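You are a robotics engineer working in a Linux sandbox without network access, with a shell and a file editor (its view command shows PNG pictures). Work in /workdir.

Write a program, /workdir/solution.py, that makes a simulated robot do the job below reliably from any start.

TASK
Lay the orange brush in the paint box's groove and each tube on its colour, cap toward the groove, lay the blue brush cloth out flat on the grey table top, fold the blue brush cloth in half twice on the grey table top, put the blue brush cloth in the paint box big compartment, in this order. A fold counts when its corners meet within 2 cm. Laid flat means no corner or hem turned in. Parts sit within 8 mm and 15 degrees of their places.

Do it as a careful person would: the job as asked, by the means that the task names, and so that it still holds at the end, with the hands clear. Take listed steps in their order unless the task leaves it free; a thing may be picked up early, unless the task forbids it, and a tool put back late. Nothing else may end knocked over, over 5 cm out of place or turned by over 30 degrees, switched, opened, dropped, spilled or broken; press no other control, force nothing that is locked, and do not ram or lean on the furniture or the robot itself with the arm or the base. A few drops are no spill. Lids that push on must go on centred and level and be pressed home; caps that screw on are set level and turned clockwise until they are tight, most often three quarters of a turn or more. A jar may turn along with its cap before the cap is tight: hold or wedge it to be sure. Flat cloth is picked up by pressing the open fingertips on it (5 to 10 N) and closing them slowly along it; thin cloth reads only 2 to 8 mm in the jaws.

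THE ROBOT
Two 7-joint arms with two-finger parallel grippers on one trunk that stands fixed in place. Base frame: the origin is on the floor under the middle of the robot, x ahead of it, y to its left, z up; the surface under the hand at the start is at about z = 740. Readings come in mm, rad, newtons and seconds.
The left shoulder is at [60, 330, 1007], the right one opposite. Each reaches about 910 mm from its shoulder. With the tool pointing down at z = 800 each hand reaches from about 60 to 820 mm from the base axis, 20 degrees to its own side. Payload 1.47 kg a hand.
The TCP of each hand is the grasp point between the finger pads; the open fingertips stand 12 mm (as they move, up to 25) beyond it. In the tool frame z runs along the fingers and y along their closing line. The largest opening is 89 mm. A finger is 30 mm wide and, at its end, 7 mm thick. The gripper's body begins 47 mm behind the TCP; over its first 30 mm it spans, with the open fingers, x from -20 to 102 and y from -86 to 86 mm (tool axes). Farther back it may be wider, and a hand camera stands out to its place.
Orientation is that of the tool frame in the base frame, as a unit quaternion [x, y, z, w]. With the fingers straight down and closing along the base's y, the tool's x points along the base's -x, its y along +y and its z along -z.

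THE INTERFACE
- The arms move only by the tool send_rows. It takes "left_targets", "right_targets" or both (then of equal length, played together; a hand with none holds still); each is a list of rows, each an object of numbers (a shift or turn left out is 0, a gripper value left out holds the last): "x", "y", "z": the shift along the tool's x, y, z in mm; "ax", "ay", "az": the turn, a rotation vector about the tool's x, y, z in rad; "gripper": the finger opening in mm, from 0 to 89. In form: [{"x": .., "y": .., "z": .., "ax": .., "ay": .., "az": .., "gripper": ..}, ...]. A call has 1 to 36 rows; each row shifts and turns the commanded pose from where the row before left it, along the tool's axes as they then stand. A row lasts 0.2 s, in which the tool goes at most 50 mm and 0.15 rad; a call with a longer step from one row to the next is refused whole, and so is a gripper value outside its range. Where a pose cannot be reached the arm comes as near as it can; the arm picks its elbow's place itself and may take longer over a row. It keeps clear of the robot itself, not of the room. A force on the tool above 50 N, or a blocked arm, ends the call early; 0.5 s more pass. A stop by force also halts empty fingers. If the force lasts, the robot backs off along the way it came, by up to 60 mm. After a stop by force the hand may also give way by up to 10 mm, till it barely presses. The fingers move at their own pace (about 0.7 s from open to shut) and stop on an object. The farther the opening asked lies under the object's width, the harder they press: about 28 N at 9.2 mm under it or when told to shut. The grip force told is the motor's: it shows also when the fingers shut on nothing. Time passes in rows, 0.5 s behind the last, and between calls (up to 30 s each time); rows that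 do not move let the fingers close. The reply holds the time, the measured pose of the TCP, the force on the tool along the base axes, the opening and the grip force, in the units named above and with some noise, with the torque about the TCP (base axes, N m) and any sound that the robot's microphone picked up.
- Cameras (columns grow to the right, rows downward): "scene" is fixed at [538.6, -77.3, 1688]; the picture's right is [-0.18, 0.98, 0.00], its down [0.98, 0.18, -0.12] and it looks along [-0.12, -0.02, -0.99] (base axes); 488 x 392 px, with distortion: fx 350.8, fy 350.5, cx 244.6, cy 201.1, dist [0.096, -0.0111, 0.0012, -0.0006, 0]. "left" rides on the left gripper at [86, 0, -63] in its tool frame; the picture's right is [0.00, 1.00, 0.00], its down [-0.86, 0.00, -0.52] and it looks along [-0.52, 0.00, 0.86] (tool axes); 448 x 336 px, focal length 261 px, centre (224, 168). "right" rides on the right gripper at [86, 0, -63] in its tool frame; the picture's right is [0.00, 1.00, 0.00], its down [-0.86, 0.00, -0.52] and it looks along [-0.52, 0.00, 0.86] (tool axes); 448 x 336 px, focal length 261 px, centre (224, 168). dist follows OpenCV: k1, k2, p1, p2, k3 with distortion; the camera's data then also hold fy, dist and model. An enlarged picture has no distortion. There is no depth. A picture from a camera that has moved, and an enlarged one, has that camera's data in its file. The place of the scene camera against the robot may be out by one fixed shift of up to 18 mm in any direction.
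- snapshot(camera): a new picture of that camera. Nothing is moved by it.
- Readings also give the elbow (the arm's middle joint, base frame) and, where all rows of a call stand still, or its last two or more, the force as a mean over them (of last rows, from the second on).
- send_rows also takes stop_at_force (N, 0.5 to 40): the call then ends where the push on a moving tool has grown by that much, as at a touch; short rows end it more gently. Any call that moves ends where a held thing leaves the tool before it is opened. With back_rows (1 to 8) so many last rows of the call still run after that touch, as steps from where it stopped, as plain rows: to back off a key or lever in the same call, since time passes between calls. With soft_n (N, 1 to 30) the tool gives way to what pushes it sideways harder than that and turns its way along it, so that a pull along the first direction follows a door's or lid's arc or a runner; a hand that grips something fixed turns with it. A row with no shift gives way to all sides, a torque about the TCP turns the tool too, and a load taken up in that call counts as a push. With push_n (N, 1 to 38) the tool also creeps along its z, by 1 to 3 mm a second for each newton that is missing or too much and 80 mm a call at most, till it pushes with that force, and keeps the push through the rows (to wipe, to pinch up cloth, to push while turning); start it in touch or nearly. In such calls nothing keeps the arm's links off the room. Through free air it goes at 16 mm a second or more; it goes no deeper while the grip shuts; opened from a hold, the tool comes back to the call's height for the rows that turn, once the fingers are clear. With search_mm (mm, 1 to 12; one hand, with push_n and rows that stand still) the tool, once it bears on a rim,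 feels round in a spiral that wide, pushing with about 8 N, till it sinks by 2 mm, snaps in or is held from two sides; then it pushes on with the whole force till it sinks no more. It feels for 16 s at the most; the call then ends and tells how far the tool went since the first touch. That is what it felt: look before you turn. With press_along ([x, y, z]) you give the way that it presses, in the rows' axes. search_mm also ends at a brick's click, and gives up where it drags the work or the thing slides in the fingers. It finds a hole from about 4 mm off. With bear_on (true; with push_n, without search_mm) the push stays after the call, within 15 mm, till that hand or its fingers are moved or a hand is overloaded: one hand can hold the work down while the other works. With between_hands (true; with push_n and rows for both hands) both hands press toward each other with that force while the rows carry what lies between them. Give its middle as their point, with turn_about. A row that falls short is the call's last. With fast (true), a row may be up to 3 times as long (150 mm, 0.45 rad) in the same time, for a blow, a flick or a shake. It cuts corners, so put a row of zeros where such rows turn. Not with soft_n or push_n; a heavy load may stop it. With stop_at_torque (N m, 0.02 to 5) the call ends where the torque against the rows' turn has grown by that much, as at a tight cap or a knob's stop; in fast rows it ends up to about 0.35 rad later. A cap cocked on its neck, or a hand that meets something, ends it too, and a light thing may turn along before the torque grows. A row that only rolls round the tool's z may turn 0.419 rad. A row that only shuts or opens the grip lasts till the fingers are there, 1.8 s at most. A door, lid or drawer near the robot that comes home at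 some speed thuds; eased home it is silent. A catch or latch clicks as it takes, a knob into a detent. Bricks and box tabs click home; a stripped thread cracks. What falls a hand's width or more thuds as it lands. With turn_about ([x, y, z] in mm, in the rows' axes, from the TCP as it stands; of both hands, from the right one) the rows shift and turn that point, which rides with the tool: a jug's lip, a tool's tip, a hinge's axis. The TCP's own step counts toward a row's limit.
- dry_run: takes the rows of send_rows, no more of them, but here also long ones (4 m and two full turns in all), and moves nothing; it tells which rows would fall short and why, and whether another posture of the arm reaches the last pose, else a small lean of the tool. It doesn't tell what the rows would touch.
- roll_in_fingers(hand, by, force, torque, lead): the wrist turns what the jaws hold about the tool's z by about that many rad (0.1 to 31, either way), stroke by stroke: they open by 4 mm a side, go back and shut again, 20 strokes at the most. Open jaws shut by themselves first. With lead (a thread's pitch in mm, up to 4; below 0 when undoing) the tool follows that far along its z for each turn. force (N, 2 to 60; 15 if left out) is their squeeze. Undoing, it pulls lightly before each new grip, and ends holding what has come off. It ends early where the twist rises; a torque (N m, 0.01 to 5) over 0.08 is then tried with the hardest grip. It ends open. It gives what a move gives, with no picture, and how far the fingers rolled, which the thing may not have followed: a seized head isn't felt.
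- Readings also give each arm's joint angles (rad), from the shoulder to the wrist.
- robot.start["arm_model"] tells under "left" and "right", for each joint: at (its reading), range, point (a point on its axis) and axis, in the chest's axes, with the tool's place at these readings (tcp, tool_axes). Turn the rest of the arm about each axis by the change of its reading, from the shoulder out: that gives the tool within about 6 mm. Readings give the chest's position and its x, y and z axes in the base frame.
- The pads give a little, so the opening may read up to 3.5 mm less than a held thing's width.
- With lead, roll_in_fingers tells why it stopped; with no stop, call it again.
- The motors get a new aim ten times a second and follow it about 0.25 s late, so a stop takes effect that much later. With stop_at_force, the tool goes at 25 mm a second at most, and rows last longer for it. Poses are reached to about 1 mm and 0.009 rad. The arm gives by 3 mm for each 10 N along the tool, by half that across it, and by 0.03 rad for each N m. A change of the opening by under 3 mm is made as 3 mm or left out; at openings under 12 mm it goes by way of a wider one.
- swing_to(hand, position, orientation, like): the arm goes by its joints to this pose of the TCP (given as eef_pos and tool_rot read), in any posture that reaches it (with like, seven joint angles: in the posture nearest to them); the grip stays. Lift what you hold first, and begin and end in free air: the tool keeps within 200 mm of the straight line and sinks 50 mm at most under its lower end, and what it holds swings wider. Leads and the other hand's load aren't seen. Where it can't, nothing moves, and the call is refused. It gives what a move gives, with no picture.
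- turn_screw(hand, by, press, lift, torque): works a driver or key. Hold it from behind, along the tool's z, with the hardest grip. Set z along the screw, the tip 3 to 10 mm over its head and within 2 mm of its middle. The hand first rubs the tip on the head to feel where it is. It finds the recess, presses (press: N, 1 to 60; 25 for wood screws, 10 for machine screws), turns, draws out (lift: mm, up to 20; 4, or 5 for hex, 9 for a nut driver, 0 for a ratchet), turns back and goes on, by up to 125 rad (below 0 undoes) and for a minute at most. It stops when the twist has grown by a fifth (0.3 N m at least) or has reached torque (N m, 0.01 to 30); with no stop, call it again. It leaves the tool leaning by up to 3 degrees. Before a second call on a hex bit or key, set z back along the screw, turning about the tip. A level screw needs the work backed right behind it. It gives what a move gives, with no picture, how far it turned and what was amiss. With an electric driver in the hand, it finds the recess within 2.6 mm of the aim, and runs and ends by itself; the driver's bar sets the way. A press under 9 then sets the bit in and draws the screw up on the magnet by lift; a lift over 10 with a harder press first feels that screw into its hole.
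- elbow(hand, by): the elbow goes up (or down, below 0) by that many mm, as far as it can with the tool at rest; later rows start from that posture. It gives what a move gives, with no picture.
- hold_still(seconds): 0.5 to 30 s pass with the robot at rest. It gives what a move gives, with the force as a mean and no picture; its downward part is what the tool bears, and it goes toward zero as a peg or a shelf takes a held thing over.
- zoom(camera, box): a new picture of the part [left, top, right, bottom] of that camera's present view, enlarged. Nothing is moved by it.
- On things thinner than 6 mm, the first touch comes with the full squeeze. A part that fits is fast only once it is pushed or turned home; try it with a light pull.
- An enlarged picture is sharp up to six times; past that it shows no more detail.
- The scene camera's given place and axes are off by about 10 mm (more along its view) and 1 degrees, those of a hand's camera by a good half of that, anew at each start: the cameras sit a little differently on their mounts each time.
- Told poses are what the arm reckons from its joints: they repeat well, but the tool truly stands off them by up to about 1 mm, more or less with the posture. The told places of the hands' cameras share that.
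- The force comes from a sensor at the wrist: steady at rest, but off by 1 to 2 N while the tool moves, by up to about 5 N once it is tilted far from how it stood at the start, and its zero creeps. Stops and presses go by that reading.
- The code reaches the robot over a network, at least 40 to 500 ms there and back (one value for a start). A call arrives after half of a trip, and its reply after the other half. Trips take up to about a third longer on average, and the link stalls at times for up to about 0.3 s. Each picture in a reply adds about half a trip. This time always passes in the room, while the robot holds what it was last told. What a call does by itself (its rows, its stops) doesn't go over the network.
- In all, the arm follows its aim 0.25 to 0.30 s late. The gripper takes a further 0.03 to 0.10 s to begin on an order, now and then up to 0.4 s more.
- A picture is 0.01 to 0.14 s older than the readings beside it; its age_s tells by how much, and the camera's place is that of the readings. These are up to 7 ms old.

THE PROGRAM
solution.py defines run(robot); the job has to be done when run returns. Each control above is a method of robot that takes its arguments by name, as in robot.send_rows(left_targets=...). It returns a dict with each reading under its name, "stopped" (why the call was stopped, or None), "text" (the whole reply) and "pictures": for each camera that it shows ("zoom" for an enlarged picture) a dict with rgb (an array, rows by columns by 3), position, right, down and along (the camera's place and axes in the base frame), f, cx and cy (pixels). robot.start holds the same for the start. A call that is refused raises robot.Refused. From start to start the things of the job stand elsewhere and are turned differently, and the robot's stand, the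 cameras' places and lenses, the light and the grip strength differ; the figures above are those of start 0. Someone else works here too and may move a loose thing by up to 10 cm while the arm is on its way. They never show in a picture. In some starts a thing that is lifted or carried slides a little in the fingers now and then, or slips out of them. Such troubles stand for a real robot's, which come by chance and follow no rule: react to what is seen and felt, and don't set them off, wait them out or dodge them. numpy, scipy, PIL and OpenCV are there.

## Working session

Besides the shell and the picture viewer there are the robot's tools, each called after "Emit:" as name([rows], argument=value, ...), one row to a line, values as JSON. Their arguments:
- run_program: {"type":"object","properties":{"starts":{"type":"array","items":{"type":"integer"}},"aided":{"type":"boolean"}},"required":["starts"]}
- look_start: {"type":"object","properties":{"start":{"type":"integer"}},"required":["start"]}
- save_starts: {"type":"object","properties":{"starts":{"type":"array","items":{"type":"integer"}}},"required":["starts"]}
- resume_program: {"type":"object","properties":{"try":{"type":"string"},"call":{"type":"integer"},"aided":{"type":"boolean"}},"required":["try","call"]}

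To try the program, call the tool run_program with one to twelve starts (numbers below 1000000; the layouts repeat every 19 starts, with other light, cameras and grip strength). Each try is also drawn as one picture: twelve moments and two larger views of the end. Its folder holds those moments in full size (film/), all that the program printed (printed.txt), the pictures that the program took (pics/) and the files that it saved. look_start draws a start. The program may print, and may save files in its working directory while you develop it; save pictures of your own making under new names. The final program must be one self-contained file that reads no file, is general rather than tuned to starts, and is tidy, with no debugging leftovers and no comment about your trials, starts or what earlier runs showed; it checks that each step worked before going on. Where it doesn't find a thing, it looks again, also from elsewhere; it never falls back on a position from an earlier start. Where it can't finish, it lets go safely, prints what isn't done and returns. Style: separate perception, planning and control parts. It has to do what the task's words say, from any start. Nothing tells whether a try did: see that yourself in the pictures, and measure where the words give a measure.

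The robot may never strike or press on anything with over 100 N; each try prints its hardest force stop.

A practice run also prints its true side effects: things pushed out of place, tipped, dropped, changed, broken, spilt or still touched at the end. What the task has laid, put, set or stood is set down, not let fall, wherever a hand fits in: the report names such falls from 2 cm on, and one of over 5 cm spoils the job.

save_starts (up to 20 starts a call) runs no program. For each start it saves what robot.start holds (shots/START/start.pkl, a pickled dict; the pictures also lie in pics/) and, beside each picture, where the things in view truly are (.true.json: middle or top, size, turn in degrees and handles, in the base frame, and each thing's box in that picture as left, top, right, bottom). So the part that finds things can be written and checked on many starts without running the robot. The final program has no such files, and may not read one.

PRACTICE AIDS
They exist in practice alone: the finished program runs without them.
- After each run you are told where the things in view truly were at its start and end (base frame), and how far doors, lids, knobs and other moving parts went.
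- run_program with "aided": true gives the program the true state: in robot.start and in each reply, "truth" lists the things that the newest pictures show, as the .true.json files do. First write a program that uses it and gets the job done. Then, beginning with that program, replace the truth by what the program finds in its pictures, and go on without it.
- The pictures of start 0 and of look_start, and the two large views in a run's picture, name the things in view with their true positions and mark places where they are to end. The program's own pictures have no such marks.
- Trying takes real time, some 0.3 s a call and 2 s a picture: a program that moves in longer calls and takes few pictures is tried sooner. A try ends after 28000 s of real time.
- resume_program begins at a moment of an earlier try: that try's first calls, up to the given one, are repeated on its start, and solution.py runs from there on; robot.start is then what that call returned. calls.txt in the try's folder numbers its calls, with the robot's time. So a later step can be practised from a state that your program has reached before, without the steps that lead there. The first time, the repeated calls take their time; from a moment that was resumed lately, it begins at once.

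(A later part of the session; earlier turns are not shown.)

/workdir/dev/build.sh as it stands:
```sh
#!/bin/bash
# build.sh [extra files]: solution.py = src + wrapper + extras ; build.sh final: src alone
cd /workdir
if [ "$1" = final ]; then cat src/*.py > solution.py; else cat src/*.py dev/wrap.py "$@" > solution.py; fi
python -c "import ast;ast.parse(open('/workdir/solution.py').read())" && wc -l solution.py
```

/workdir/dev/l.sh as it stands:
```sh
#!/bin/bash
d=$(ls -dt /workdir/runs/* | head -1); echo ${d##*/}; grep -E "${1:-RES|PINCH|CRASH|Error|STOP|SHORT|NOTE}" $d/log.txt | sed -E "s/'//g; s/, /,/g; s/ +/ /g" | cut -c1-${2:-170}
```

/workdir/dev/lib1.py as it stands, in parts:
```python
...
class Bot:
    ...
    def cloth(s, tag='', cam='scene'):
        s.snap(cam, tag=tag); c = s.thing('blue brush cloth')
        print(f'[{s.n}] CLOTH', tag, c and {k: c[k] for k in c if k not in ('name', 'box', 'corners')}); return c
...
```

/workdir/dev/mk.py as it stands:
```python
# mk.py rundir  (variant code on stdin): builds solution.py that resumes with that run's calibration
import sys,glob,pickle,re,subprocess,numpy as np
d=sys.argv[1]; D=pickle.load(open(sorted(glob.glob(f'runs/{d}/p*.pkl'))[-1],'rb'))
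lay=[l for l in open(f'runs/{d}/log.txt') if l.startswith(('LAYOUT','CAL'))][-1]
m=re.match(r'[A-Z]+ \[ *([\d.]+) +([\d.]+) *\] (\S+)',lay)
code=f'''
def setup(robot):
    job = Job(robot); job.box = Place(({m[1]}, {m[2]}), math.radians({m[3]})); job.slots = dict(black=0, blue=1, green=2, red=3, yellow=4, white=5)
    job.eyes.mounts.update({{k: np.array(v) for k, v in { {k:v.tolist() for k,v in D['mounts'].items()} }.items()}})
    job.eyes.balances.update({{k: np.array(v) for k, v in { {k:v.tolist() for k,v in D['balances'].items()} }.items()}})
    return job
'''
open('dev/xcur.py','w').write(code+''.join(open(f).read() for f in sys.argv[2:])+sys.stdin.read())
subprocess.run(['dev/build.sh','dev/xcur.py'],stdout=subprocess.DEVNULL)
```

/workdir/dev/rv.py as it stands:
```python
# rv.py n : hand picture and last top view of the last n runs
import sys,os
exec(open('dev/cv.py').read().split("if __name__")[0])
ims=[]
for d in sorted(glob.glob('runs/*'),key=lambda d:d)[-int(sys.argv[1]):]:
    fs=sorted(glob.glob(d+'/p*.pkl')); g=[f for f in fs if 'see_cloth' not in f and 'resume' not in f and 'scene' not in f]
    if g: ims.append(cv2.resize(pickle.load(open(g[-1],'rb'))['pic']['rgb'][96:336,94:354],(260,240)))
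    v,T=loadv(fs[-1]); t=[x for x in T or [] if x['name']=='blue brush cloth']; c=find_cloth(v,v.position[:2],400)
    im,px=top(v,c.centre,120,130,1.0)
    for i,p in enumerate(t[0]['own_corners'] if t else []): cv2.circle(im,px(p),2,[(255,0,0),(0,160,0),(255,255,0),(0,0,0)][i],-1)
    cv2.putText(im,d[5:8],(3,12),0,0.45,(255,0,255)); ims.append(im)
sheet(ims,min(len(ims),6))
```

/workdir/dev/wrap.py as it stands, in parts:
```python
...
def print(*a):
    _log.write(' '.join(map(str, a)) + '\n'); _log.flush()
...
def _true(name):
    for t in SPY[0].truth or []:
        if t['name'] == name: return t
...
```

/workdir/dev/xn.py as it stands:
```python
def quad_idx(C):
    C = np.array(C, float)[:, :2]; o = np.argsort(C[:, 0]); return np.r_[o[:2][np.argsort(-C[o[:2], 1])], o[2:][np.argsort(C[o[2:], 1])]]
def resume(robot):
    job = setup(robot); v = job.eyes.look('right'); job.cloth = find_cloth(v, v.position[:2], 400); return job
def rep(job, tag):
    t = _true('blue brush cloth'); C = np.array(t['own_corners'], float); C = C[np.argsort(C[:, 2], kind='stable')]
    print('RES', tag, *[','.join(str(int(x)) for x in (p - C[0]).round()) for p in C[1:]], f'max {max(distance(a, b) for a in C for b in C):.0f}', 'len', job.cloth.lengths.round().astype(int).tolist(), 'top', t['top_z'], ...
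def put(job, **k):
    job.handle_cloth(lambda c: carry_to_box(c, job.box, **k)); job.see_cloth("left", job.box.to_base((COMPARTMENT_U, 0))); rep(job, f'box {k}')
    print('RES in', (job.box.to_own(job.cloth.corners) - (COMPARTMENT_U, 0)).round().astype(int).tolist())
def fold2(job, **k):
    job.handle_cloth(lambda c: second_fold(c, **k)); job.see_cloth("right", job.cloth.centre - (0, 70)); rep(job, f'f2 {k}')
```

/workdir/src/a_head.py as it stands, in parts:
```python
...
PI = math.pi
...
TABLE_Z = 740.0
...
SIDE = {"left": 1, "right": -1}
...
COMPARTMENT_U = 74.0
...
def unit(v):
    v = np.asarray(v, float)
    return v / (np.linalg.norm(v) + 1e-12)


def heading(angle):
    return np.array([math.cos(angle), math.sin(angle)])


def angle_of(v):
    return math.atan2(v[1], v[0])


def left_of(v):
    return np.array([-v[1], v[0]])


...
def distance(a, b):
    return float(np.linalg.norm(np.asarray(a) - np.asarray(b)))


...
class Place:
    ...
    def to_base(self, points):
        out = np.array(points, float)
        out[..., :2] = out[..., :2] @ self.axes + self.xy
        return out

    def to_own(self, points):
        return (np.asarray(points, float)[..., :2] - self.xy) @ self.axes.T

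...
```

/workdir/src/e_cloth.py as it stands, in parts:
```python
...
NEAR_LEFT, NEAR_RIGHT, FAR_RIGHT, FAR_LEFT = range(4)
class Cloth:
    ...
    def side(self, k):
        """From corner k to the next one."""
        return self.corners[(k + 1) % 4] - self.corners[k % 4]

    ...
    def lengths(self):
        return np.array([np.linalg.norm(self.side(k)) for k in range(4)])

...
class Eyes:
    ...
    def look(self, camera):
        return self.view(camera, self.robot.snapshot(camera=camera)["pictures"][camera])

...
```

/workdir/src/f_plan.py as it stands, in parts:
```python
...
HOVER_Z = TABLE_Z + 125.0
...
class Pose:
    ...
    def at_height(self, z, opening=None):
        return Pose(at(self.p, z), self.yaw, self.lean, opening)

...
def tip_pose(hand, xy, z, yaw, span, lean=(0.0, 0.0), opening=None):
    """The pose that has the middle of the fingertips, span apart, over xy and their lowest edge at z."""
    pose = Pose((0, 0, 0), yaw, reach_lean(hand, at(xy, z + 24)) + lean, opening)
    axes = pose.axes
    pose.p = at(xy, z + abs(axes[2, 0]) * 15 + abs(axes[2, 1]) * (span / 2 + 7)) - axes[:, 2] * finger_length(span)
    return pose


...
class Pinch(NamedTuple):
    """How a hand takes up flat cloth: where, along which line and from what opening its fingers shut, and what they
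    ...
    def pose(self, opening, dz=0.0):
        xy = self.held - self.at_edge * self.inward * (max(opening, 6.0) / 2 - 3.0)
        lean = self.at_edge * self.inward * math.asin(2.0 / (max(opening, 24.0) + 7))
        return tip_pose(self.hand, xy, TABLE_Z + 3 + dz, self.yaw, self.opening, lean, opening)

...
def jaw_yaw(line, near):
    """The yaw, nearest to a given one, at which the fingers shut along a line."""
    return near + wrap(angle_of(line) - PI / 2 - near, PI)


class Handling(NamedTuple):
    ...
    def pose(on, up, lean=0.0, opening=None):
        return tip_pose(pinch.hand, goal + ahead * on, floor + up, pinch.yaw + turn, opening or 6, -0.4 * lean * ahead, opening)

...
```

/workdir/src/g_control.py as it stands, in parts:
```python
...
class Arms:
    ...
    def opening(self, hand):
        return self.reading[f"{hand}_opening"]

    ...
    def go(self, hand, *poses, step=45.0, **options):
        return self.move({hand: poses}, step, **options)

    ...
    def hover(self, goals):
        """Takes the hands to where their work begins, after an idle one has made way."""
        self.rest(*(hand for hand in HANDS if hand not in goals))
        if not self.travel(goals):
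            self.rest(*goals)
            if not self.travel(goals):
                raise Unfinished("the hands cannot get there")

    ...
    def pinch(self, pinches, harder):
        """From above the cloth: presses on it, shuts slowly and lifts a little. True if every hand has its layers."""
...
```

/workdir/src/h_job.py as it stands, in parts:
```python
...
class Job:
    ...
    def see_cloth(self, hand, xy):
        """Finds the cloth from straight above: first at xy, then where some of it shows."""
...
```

```bash
cd /workdir && sed -n '150,200p' runs/036_start0/log.txt | cut -c1-230; sed -n '/see_cloth-lay_flat/,$p' runs/036_start5/log.txt | grep -vE 'CLOTH|TRUE' | tail -n +16 | cut -c1-200 | head -40
```

```text
[132] PIC left reach_cloth-slide_cloth-lay_flat
[133] PIC right reach_cloth-slide_cloth-lay_flat
[134] t=284.4 move/slide/slide_cloth l [671.5, 110.1, 798.8] F=[0.0, 0.0, -0.6] o=0.0 j=[ 0.4  0.8 -0. ] r [682.6, -150.4, 800.2] F=[0.3, -0.2, 0.1] o=0.0 j=[0.1 0.8 0.2]
[135] t=285.9 move/slide/slide_cloth l [671.2, 110.0, 767.6] F=[0.3, 0.6, -0.3] o=0.0 j=[ 0.4  0.8 -0. ] r [682.3, -150.2, 769.8] F=[0.2, -0.1, 0.5] o=0.0 j=[0.1 0.9 0.2]
[136] t=287.5 grip/slide/slide_cloth l [672.1, 109.6, 765.3] F=[-1.4, 1.0, 5.1] o=0.0 j=[ 0.4  0.9 -0. ] r [682.9, -150.0, 766.0] F=[-1.6, -0.6, 5.6] o=0.0 j=[0.1 0.9 0.2]
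[137] t=294.8 move/slide/slide_cloth l [281.8, -123.4, 765.6] F=[1.6, 0.1, 4.1] o=0.0 j=[1.1 0.4 0. ] r [281.1, -379.7, 765.8] F=[2.3, 1.3, 8.4] o=0.0 j=[-0.3 -0.4  0.2]
[138] t=297.2 move/slide/slide_cloth l [280.0, -122.1, 861.1] F=[-0.1, 0.1, -0.3] o=0.0 j=[1.1 0.2 0. ] r [279.5, -379.0, 861.4] F=[0.4, 0.1, 0.4] o=0.0 j=[-0.4 -0.8  0.2]
[139] t=302.4 move/travel/rest l [330.2, 559.5, 1000.3] F=[0.0, 0.4, -0.3] o=88.8 j=[ 0.5 -0.8 -0.9]
[140] t=306.8 move/travel/look_down r [399.8, -250.6, 1161.5] F=[0.0, -0.1, 0.4] o=88.8 j=[-0.7 -1.   0.5]
[141] PIC right see_cloth-lay_flat-experiment
CLOTH [[261, -102], [258, -400], [621, -413], [625, -109]] len [298.9 362.9 304.4 364. ] gaps [4.  2.7 3.1 1.5] area 0.966 True
TRUE  [[264, -104, 741], [259, -401, 741], [621, -414, 741], [627, -111, 741]] 744.0 1.0 {}
[142] t=312.4 move/travel/hover l [444.5, -128.0, 865.1] F=[-0.1, 0.2, -0.3] o=88.8 j=[ 1.   0.5 -0.2] r [439.8, -382.9, 865.1] F=[0.1, 0.1, 0.3] o=88.8 j=[-1.6 -0.7  1.4]
[143] PIC left reach_cloth-handle_cloth-fold_once
[144] PIC right reach_cloth-handle_cloth-fold_once
[145] t=314.6 move/pinch/handle_cloth l [444.5, -128.2, 801.3] F=[0.0, 0.6, -0.1] o=48.0 j=[ 1.   0.6 -0.2] r [439.7, -383.0, 801.0] F=[0.2, -0.3, 0.6] o=48.0 j=[-1.8 -0.6  1.7]
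[146] t=316.1 move/pinch/handle_cloth l [444.0, -129.0, 771.0] F=[0.1, 0.8, 0.0] o=48.0 j=[ 1.   0.7 -0.2] r [439.8, -382.7, 770.2] F=[0.4, -0.2, 0.4] o=48.0 j=[-1.9 -0.6  1.8]
[147] t=317.9 grip/pinch/handle_cloth l [444.8, -129.4, 764.0] F=[-1.1, 2.4, 7.9] o=48.4 j=[ 1.   0.7 -0.2] r [440.1, -383.0, 764.4] F=[-1.5, -0.9, 7.5] o=48.8 j=[-1.9 -0.6  1.8]
[148] t=327.2 pinch/handle_cloth/fold_once l [445.3, -129.9, 765.7] F=[-0.2, 1.6, 7.3] o=2.4 j=[ 1.   0.7 -0.2] r [441.0, -383.0, 766.3] F=[-0.5, 0.0, 7.0] o=2.4 j=[-1.9 -0.6  1.8]
[149] t=328.4 move/pinch/handle_cloth l [444.5, -128.6, 775.4] F=[0.1, 0.4, -0.1] o=2.4 j=[ 1.   0.7 -0.2] r [439.6, -382.3, 777.7] F=[0.3, 0.1, 0.2] o=2.4 j=[-1.8 -0.6  1.8]
PINCH left 0 2.4
PINCH right 0 2.4
[150] t=334.1 move/handle/handle_cloth l [585.0, -135.3, 928.7] F=[0.2, -0.3, -0.2] o=2.4 j=[ 0.8  0.9 -0.2] r [583.0, -390.6, 927.3] F=[0.2, 0.7, 0.4] o=2.4 j=[-2.2 -0.7  1.8]
[151] t=340.7 move/handle/handle_cloth l [332.0, -128.7, 773.8] F=[0.2, 0.0, 0.2] o=2.4 j=[ 1.7  0.5 -0.6] r [328.7, -382.9, 774.0] F=[0.2, 0.4, 0.6] o=2.4 j=[-2.5  0.3  1.8]
[152] t=342.2 move/handle/handle_cloth l [311.6, -128.6, 784.4] F=[0.5, 0.5, -0.2] o=44.4 j=[ 1.7  0.5 -0.6] r [313.6, -382.3, 780.7] F=[-0.2, 0.0, 0.3] o=44.8 j=[-3.1  0.2  2.4]
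   SHORT right hand out of reach, approached as far as the arm can: row 3 (row 3: joint 1, 7 at its end (1 is at the shoulder); short by 7.0 mm and 0.035 rad)
[153] t=347.0 move/travel/rest l [329.7, 561.1, 999.3] F=[0.1, 0.5, -0.1] o=88.8 j=[ 0.8 -1.1 -1. ]
[154] t=348.0 move/travel/look_down r [313.9, -382.5, 780.7] F=[0.1, 0.1, 0.3] o=44.8 j=[-3.1  0.2  2.4]
   SHORT right hand out of reach, approached as far as the arm can: row 1 (row 1: joint 1, 7 at its end (1 is at the shoulder); short by 28.0 mm and 0.122 rad)
[155] t=349.5 move/travel/look_down r [314.9, -382.4, 781.7] F=[-0.1, 0.0, 0.5] o=88.8 j=[-3.1  0.2  2.4]
   SHORT right hand out of reach, approached as far as the arm can: row 1 (row 1: joint 1, 7 at its end (1 is at the shoulder); short by 30.0 mm and 0.105 rad)
[156] t=350.5 move/go/unwind r [314.9, -382.3, 781.7] F=[-0.2, 0.0, 0.5] o=88.8 j=[-3.1  0.2  2.4]
   SHORT right hand out of reach, approached as far as the arm can: row 1 (row 1: joint 1, 7 at its end (1 is at the shoulder); short by 43.0 mm and 0.07 rad)
[157] SWING swing_to right ['travel', 'look_down', 'see_cloth', 'fold_once'] [-2.599, 0.012, 2.1, 2.869, -1.81, -0.087, 2.637] stopped (right hand): the force on the tool passed its limit at 91 N (the readings are from after the s
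[158] t=354.0 move/go/unwind r [337.5, -364.1, 781.6] F=[-0.2, -0.2, 0.2] o=88.8 j=[-2.9  0.3  2.4]
   SHORT right hand out of reach, approached as far as the arm can: row 1 (row 1: the arm would meet the robot's body; short by 12.0 mm and 0.035 rad)
[159] PIC right see_cloth-fold_once-experiment
CLOTH [[328, -249], [316, -415], [488, -409], [505, -238]] len [166.4 172.  171.8 177.3] gaps [  4.1   5.6   2.  130.4] area 0.195 False
TRUE  [[500, -104, 741], [498, -407, 741], [501, -407, 743], [493, -105, 743]] 761.0 0.53 {'03': (7, 7), '12': (3, 4)}
[160] t=355.5 move/travel/look_down r [337.6, -364.1, 781.4] F=[-0.1, -0.2, 0.2] o=88.8 j=[-2.9  0.3  2.4]
   SHORT right hand out of reach, approached as far as the arm can: row 1 (row 1: the arm would meet the robot's body; short by 28.0 mm and 0.105 rad)
[161] t=356.6 move/travel/look_down r [337.6, -364.1, 781.5] F=[-0.1, -0.2, 0.2] o=88.8 j=[-2.9  0.3  2.4]
   SHORT right hand out of reach, approached as far as the arm can: row 1 (row 1: the arm would meet the robot's body; short by 38.0 mm and 0.122 rad)
[162] t=357.5 move/go/unwind r [337.6, -364.1, 781.5] F=[-0.1, -0.1, 0.3] o=88.8 j=[-2.9  0.3  2.4]
   SHORT right hand out of reach, approached as far as the arm can: row 1 (row 1: the arm would meet the robot's body; short by 44.0 mm and 0.052 rad)
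[163] SWING swing_to right ['travel', 'look_down', 'see_cloth', 'fold_once'] [0.012, -0.942, 0.0, 2.32, -0.007, 1.216, 0.016] None
[164] t=363.1 move/go/unwind r [368.8, -328.0, 1190.9] F=[-0.2, -0.1, 0.5] o=88.8 j=[ 0.  -0.9 -0. ]
[165] PIC right see_cloth-fold_once-experiment
CLOTH [[317, -119], [319, -425], [503, -412], [489, -108]] len [306.3 184.9 304.4 172.3] gaps [30.2  5.4  3.   1.9] area 0.479 False
TRUE  [[497, -110, 741], [501, -412, 741], [504, -413, 743], [490, -111, 743]] 761.0 0.52 {'03': (7, 7), '12': (3, 4)}
[166] t=366.5 move/travel/hover r [398.4, -133.1, 863.9] F=[0.1, -0.2, 0.2] o=88.8 j=[ 0.1 -0.1  0.5]
[167] PIC right reach_cloth-handle_cloth-fold_once
[168] t=318.5 move/pinch/handle_cloth l [458.2, -24.1, 800.7] F=[0.2, 0.0, -0.3] o=48.1 j=[0.3 0.5 0.4] r [458.9, -276.6, 800.6] F=[0.6, -0.1, 0.4] o=48.1 j=[-1.6 -0.5  1.8]
[169] t=319.9 move/pinch/handle_cloth l [457.8, -23.5, 769.7] F=[-0.1, 0.4, -0.3] o=48.1 j=[0.3 0.5 0.4] r [459.0, -277.0, 769.2] F=[0.4, -0.1, 0.6] o=48.1 j=[-1.7 -0.6  1.9]
[170] t=321.5 grip/pinch/handle_cloth l [459.1, -23.9, 764.1] F=[-1.2, 2.5, 8.6] o=48.8 j=[0.4 0.5 0.4] r [459.5, -276.4, 764.6] F=[-1.8, -0.1, 7.5] o=48.4 j=[-1.8 -0.6  2. ]
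[171] t=325.7 pinch/handle_cloth/fold_once l [460.2, -24.9, 766.1] F=[0.2, 0.3, 7.3] o=2.3 j=[0.4 0.5 0.4] r [460.1, -276.4, 766.2] F=[-0.7, -0.4, 7.8] o=2.3 j=[-1.8 -0.6  1.9]
[172] t=326.7 move/pinch/handle_cloth l [458.7, -23.5, 776.4] F=[0.4, 0.0, -0.4] o=2.3 j=[0.3 0.5 0.4] r [458.7, -277.1, 777.8] F=[0.5, 0.2, 0.1] o=2.3 j=[-1.7 -0.5  1.9]
PINCH left 0 2.3
PINCH right 0 2.3
[173] t=332.0 move/handle/handle_cloth l [583.4, -23.3, 928.2] F=[0.0, 0.0, -0.2] o=2.3 j=[0.3 0.6 0.4] r [584.6, -276.9, 927.7] F=[0.6, 0.2, 0.5] o=2.3 j=[-2.  -0.6  1.8]
[174] t=337.2 move/handle/handle_cloth l [348.6, -23.1, 780.0] F=[0.0, -0.1, -1.2] o=2.3 j=[ 1.7  0.3 -0.8] r [355.0, -277.5, 784.9] F=[1.3, 1.2, 0.0] o=2.3 j=[-2.2  0.3  2.1]
   SHORT right hand out of reach, approached as far as the arm can: row 21 (row 21: the arm would meet the robot's body; short by 8.0 mm and 0.017 rad)
[175] t=338.5 move/handle/handle_cloth l [340.2, -23.8, 778.4] F=[-0.1, 0.5, -1.1] o=13.7 j=[ 1.8  0.3 -0.8] r [353.8, -278.1, 784.7] F=[1.0, 0.6, -0.4] o=13.7 j=[-2.2  0.3  2. ]
   SHORT right hand out of reach, approached as far as the arm can: row 1 (row 1: the arm would meet the robot's body; short by 8.0 mm and 0.0 rad)
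[176] t=342.7 move/travel/rest l [328.5, 559.3, 1000.8] F=[-0.1, 0.2, -0.6] o=88.7 j=[ 0.7 -1.  -1. ]
[177] t=343.6 move/travel/look_down r [353.7, -277.8, 784.8] F=[1.1, 0.7, -0.2] o=13.7 j=[-2.2  0.3  2. ]
   SHORT right hand out of reach, approached as far as the arm can: row 1 (row 1: the arm would meet the robot's body; short by 27.0 mm and 0.122 rad)
[178] t=344.9 move/travel/look_down r [353.8, -277.4, 785.5] F=[1.1, 0.7, -0.3] o=88.7 j=[-2.2  0.3  2.1]
   SHORT right hand out of reach, approached as far as the arm can: row 1 (row 1: the arm would meet the robot's body; short by 29.0 mm and 0.122 rad)
[179] t=345.7 move/go/unwind r [353.8, -277.4, 785.5] F=[1.0, 0.8, -0.3] o=88.7 j=[-2.2  0.3  2.1]
   SHORT right hand out of reach, approached as far as the arm can: row 1 (row 1: the arm would meet the robot's body; short by 43.0 mm and 0.07 rad)
[180] SWING swing_to right ['travel', 'look_down', 'see_cloth', 'fold_once'] [0.607, -0.709, 0.066, 2.269, -0.311, 1.157, 0.731] None
[181] t=350.6 move/go/unwind r [379.2, -149.9, 1161.2] F=[1.2, 0.8, -0.6] o=88.7 j=[ 0.6 -0.7  0.1]
[182] PIC right see_cloth-fold_once-experiment
[183] t=353.4 move/travel/hover r [420.9, -21.6, 863.4] F=[0.2, -0.2, 0.5] o=88.7 j=[0.6 0.2 0.1]
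[184] PIC right reach_cloth-handle_cloth-fold2
NOTE not still there right
[185] t=356.2 move/travel/look_down r [387.3, -153.9, 1161.3] F=[1.3, 0.7, -0.7] o=88.7 j=[ 0.6 -0.7  0.1]
[186] PIC right see_cloth-reach_cloth-handle_cloth
[187] t=359.0 move/travel/hover r [420.5, -19.8, 864.1] F=[0.6, 0.2, 0.7] o=88.7 j=[0.6 0.2 0.1]
[188] t=360.2 move/pinch/handle_cloth r [421.1, -20.3, 799.0] F=[0.4, 0.1, 0.5] o=62.8 j=[0.6 0.3 0.1]
[189] t=361.5 move/pinch/handle_cloth r [420.2, -20.8, 767.3] F=[0.2, -0.1, 0.4] o=62.8 j=[0.6 0.4 0.1]
[190] t=363.1 grip/pinch/handle_cloth r [420.3, -20.0, 761.3] F=[-2.3, -1.1, 9.4] o=63.5 j=[0.6 0.4 0.1]
[191] t=366.0 pinch/handle_cloth/fold2 r [422.8, -44.1, 766.2] F=[-0.1, 2.4, 10.0] o=6.8 j=[0.6 0.3 0.1]
[192] t=367.0 move/pinch/handle_cloth r [421.7, -48.4, 775.9] F=[0.4, 0.0, 0.3] o=6.5 j=[0.6 0.3 0.1]
PINCH right 0 6.5
[193] t=372.6 move/handle/handle_cloth r [434.0, -276.7, 775.1] F=[0.2, -0.6, 0.5] o=5.9 j=[ 0.1  0.3 -0.3]
[194] t=376.5 move/handle/handle_cloth r [434.9, -306.1, 863.5] F=[0.5, 0.0, 0.5] o=52.7 j=[ 0.3 -0.2 -0.2]
[195] t=378.9 move/travel/look_down r [387.0, -222.1, 1163.2] F=[1.4, 0.8, -0.7] o=88.7 j=[ 0.3 -0.8  0.1]
[196] PIC right see_cloth-fold2-experiment
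RES f2 {'lead': 47, 'turn': 0.0} 3,2,1 1,-9,4 11,2,6 max 15 len [148, 194, 161, 183] top 769.0 0.27
```

```bash
cd /workdir && cat >> dev/xn.py <<'EOF'
def sh(job, tag, h):
    job.eyes.look(h); t = _true('blue brush cloth')
    if t is None: job.eyes.look('scene'); t = _true('blue brush cloth')
    if t is None: print('RES', tag, 'none'); return
    C = np.array(t['own_corners'], float)
    if not hasattr(job, 'order'): job.order = np.argsort(C[:, 2], kind='stable')
    C = C[job.order]
    print('RES', tag, f'o{job.arms.opening(h):.1f}', *[','.join(str(int(x)) for x in (p - C[0]).round()) for p in C[1:]], f'm{max(distance(a, b) for a in C for b in C):.0f}')
def drag(job, h, hem, inward, bite, gap, force, stations, near_yaw, out=None, step=14):
    """stations: (u, v, up, turn, lean) of the held point, u from the compartment's middle"""
    A = job.arms; held = hem + inward * (bite - 3); p = Pinch(h, held, inward, jaw_yaw(inward, near_yaw), bite + gap, True, force, 1.0)
    A.hover({h: p.pose(p.opening).at_height(HOVER_Z, p.opening)}); sh(job, 'pre', h); A.pinch({h: p}, 0); sh(job, 'up', h)
    u0, v0 = job.box.to_own(held) - (COMPARTMENT_U, 0)
    def P(u, v, up, turn=0.0, lean=0.0, opening=None, on=0.0):
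        d = heading(angle_of(inward) + turn)
        return tip_pose(h, job.box.to_base((COMPARTMENT_U + u, v)) - d * on, TABLE_Z + up, p.yaw + turn, opening or 8, d * lean, opening)
    S = stations(u0, v0)
    for k, s in enumerate(S):
        A.go(h, P(*s), step=step); sh(job, f's{k}', h)
    u, v, up, turn, lean = S[-1]
    out = out or ((3, 0, 1, 14), (10, 1, 1, 30), (22, 6, 0.8, 45), (36, 25, 0.4, 45), (36, 100, 0, 45))
    A.go(h, *[P(u, v, up + z, turn, lean * l, o, on) for on, z, l, o in out], step=12)
    job.see_cloth("left", job.box.to_base((COMPARTMENT_U, 0))); sh(job, f'end {job.cloth.lengths.round().astype(int).tolist()}', 'left')
def spine(job, along=0.5): c = job.cloth; return c.corners[FAR_LEFT] + c.side(FAR_LEFT) * along, left_of(unit(c.side(FAR_LEFT)))
def spine_drag(job, bite, gap, force, up, along=0.5, h='right', **k):
    drag(job, h, *spine(job, along), bite, gap, force, lambda u, v: [(u * 0.7, v + 60, up, 0, 0), (0, -190, up, 0, 0), (0, -60, up, 0, 0), (0, 85 - bite, up, 0, 0), (0, 115 - bite, 18, 0, 0.2)], SIDE[h] * PI, **k)
EOF
python dev/mk.py 036_start9 dev/xn.py <<'EOF'
def experiment(robot):
    job = resume(robot); spine_drag(job, 50, 12, 12, 45)
EOF
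```

```text
(no output)
```

Emit:
resume_program(try="036_start9", call=167, aided=true)

```text
start 9: the program ran to its end; ended at 414 s after 24 calls; force stops 0; side effects: none; picture: runs/037_start9/film.png
truly, at the start (base frame, mm): white small tube middle [548.0, 246.0, 754.0], turned -90.0 degrees; yellow small tube middle [444.0, 114.0, 754.0], turned 90.0 degrees; red small tube middle [548.0, 114.0, 754.0], turned 90.0 degrees; green small tube middle [444.0, 246.0, 754.0], turned -90.0 degrees; blue small tube middle [496.0, 114.0, 754.0], turned 90.0 degrees; black small tube middle [496.0, 246.0, 754.0], turned -90.0 degrees; blue brush cloth middle [726.0, 150.0, 746.0], its own corners [[528.0, 278.0, 756.0], [560.0, -7.0, 741.0], [920.0, 25.0, 741.0], [879.0, 324.0, 741.0]], 100% lying open; grey table top top [573.0, -270.0, 740.0], turned 90.0 degrees; paint box big compartment top [512.0, 180.0, 746.0], turned -90.0 degrees; canvas key middle [493.0, 419.0, 759.0], turned -180.0 degrees; canvas key middle [441.0, 419.0, 759.0], turned -180.0 degrees; paint box middle [438.0, 180.0, 753.0], turned -90.0 degrees; canvas key middle [389.0, 419.0, 759.0], turned -180.0 degrees; key rest middle [415.0, 455.0, 748.0], turned -90.0 degrees; canvas key middle [493.0, 499.0, 759.0], turned 180.0 degrees; canvas key middle [441.0, 499.0, 759.0], turned 180.0 degrees
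truly, at the end (base frame, mm): white small tube middle [325.0, 286.0, 754.0], turned -5.0 degrees; yellow small tube middle [325.0, 243.0, 754.0], turned -4.0 degrees; red small tube middle [326.0, 199.0, 754.0], turned -5.0 degrees; green small tube middle [325.0, 159.0, 754.0], turned -1.0 degrees; blue small tube middle [324.0, 120.0, 754.0], turned 4.0 degrees; black small tube middle [326.0, 75.0, 754.0], turned 4.0 degrees; orange brush middle [398.0, 181.0, 752.0], turned -91.0 degrees; blue brush cloth middle [510.0, 204.0, 757.0], its own corners [[608.0, 178.0, 753.0], [596.0, 151.0, 747.0], [596.0, 151.0, 749.0], [590.0, 152.0, 750.0]], 21% lying open; grey table top top [573.0, -270.0, 740.0], turned 90.0 degrees; paint box big compartment top [512.0, 180.0, 746.0], turned -90.0 degrees; folded t-shirt middle [385.0, -693.0, 771.0], turned -89.0 degrees; folded t-shirt middle [393.0, -688.0, 750.0], turned -91.0 degrees; yellow t-shirt middle [644.0, -430.0, 775.0], its own corners (two of the hem, then the upper outer ends) [[563.0, -426.0, 742.0], [639.0, -407.0, 741.0], [660.0, -528.0, 741.0], [583.0, -357.0, 743.0]], the middle of its top edge [735.0, -483.0, 742.0], 17% lying open; paint box middle [438.0, 180.0, 753.0], turned -90.0 degrees
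```

```bash
cd /workdir && dev/l.sh | tr '\n' ' ' | sed 's/RES/|/g'; python dev/mk.py 036_start9 dev/xn.py <<'EOF'
def experiment(robot):
    job = resume(robot); c = job.cloth
    drag(job, 'left', c.corners[0], unit(c.corners[2] - c.corners[0]), 65, 8, 12, lambda u, v: [(u, v + 40, 55, 0, 0), (0, -190, 55, -0.3, 0), (20, -60, 55, -0.3, 0), (-25, 45, 50, 0, 0), (-42, 60, 18, 0, 0.2)], PI - 0.7)
EOF
```

```text
037_start9 | pre o61.6 1,-2,2 -1,-5,3 4,1,6 m8 PINCH right 0 5.1 | up o5.1 1,-2,2 0,-4,3 6,4,7 m11 | s0 o4.8 1,-2,2 -4,-4,3 11,14,5 m24 | s1 o4.8 1,-2,2 -4,-4,3 12,15,4 m25 | s2 o5.1 2,0,2 -6,-5,9 12,17,31 m37 | s3 o4.8 0,0,2 -6,-2,3 13,24,5 m32  SHORT right hand out of reach,approached as far as the arm can: row 2 (row 2: the arm is stretched; short by 13.0 mm and 0.052 rad) | s4 o4.8 1,0,2 -6,-2,3 13,24,6 m32  SHORT right hand out of reach,approached as far as the arm can: row 1 (row 1: the arm is stretched; short by 9.0 mm and 0.017 rad) | end [102,190,118,189] o88.7 0,0,2 -6,1,3 12,27,6 m32 
```

Emit:
resume_program(try="036_start9", call=167, aided=true)

```text
start 9: the program ran to its end; ended at 417 s after 25 calls; force stops 0; side effects: none; picture: runs/038_start9/film.png
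truly, at the start (base frame, mm): white small tube middle [548.0, 246.0, 754.0], turned -90.0 degrees; yellow small tube middle [444.0, 114.0, 754.0], turned 90.0 degrees; red small tube middle [548.0, 114.0, 754.0], turned 90.0 degrees; green small tube middle [444.0, 246.0, 754.0], turned -90.0 degrees; blue small tube middle [496.0, 114.0, 754.0], turned 90.0 degrees; black small tube middle [496.0, 246.0, 754.0], turned -90.0 degrees; blue brush cloth middle [726.0, 150.0, 746.0], its own corners [[528.0, 278.0, 756.0], [560.0, -7.0, 741.0], [920.0, 25.0, 741.0], [879.0, 324.0, 741.0]], 100% lying open; grey table top top [573.0, -270.0, 740.0], turned 90.0 degrees; paint box big compartment top [512.0, 180.0, 746.0], turned -90.0 degrees; canvas key middle [493.0, 419.0, 759.0], turned -180.0 degrees; canvas key middle [441.0, 419.0, 759.0], turned -180.0 degrees; paint box middle [438.0, 180.0, 753.0], turned -90.0 degrees; canvas key middle [389.0, 419.0, 759.0], turned -180.0 degrees; key rest middle [415.0, 455.0, 748.0], turned -90.0 degrees; canvas key middle [493.0, 499.0, 759.0], turned 180.0 degrees; canvas key middle [441.0, 499.0, 759.0], turned 180.0 degrees
truly, at the end (base frame, mm): white small tube middle [325.0, 286.0, 754.0], turned -5.0 degrees; yellow small tube middle [325.0, 243.0, 754.0], turned -4.0 degrees; red small tube middle [326.0, 199.0, 754.0], turned -5.0 degrees; green small tube middle [325.0, 159.0, 754.0], turned -1.0 degrees; blue small tube middle [324.0, 120.0, 754.0], turned 4.0 degrees; black small tube middle [326.0, 75.0, 754.0], turned 4.0 degrees; orange brush middle [398.0, 181.0, 752.0], turned -91.0 degrees; blue brush cloth middle [502.0, 200.0, 752.0], its own corners [[584.0, 124.0, 752.0], [577.0, 118.0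, 747.0], [575.0, 119.0, 749.0], [575.0, 117.0, 750.0]], 26% lying open; grey table top top [573.0, -270.0, 740.0], turned 90.0 degrees; paint box big compartment top [512.0, 180.0, 746.0], turned -90.0 degrees; folded t-shirt middle [385.0, -693.0, 771.0], turned -89.0 degrees; folded t-shirt middle [393.0, -688.0, 750.0], turned -91.0 degrees; yellow t-shirt middle [644.0, -430.0, 775.0], its own corners (two of the hem, then the upper outer ends) [[563.0, -426.0, 742.0], [639.0, -407.0, 741.0], [660.0, -528.0, 741.0], [583.0, -357.0, 743.0]], the middle of its top edge [735.0, -483.0, 742.0], 17% lying open; paint box middle [438.0, 180.0, 753.0], turned -90.0 degrees
```

```bash
cd /workdir && dev/l.sh | tr '\n' ' ' | sed 's/RES/|/g'; python dev/rv.py 2
```

```text
038_start9 | pre o72.8 1,-2,2 -1,-5,3 4,1,6 m8 PINCH left 0 4.8 | up o4.8 2,-2,2 0,-5,3 6,2,6 m10 | s0 o4.0 1,-2,2 -1,-4,3 5,1,6 m8 | s1 o4.0 -1,-1,2 -4,-2,3 4,-1,7 m9 | s2 o4.0 0,-1,1 -1,-2,3 7,1,2 m9 | s3 o4.0 -2,1,2 -3,-1,3 5,3,6 m9 | s4 o4.0 -1,1,2 -2,-1,3 6,6,6 m11 | end [147,188,157,185] o88.7 -2,1,2 -2,-1,3 7,6,5 m12 
```

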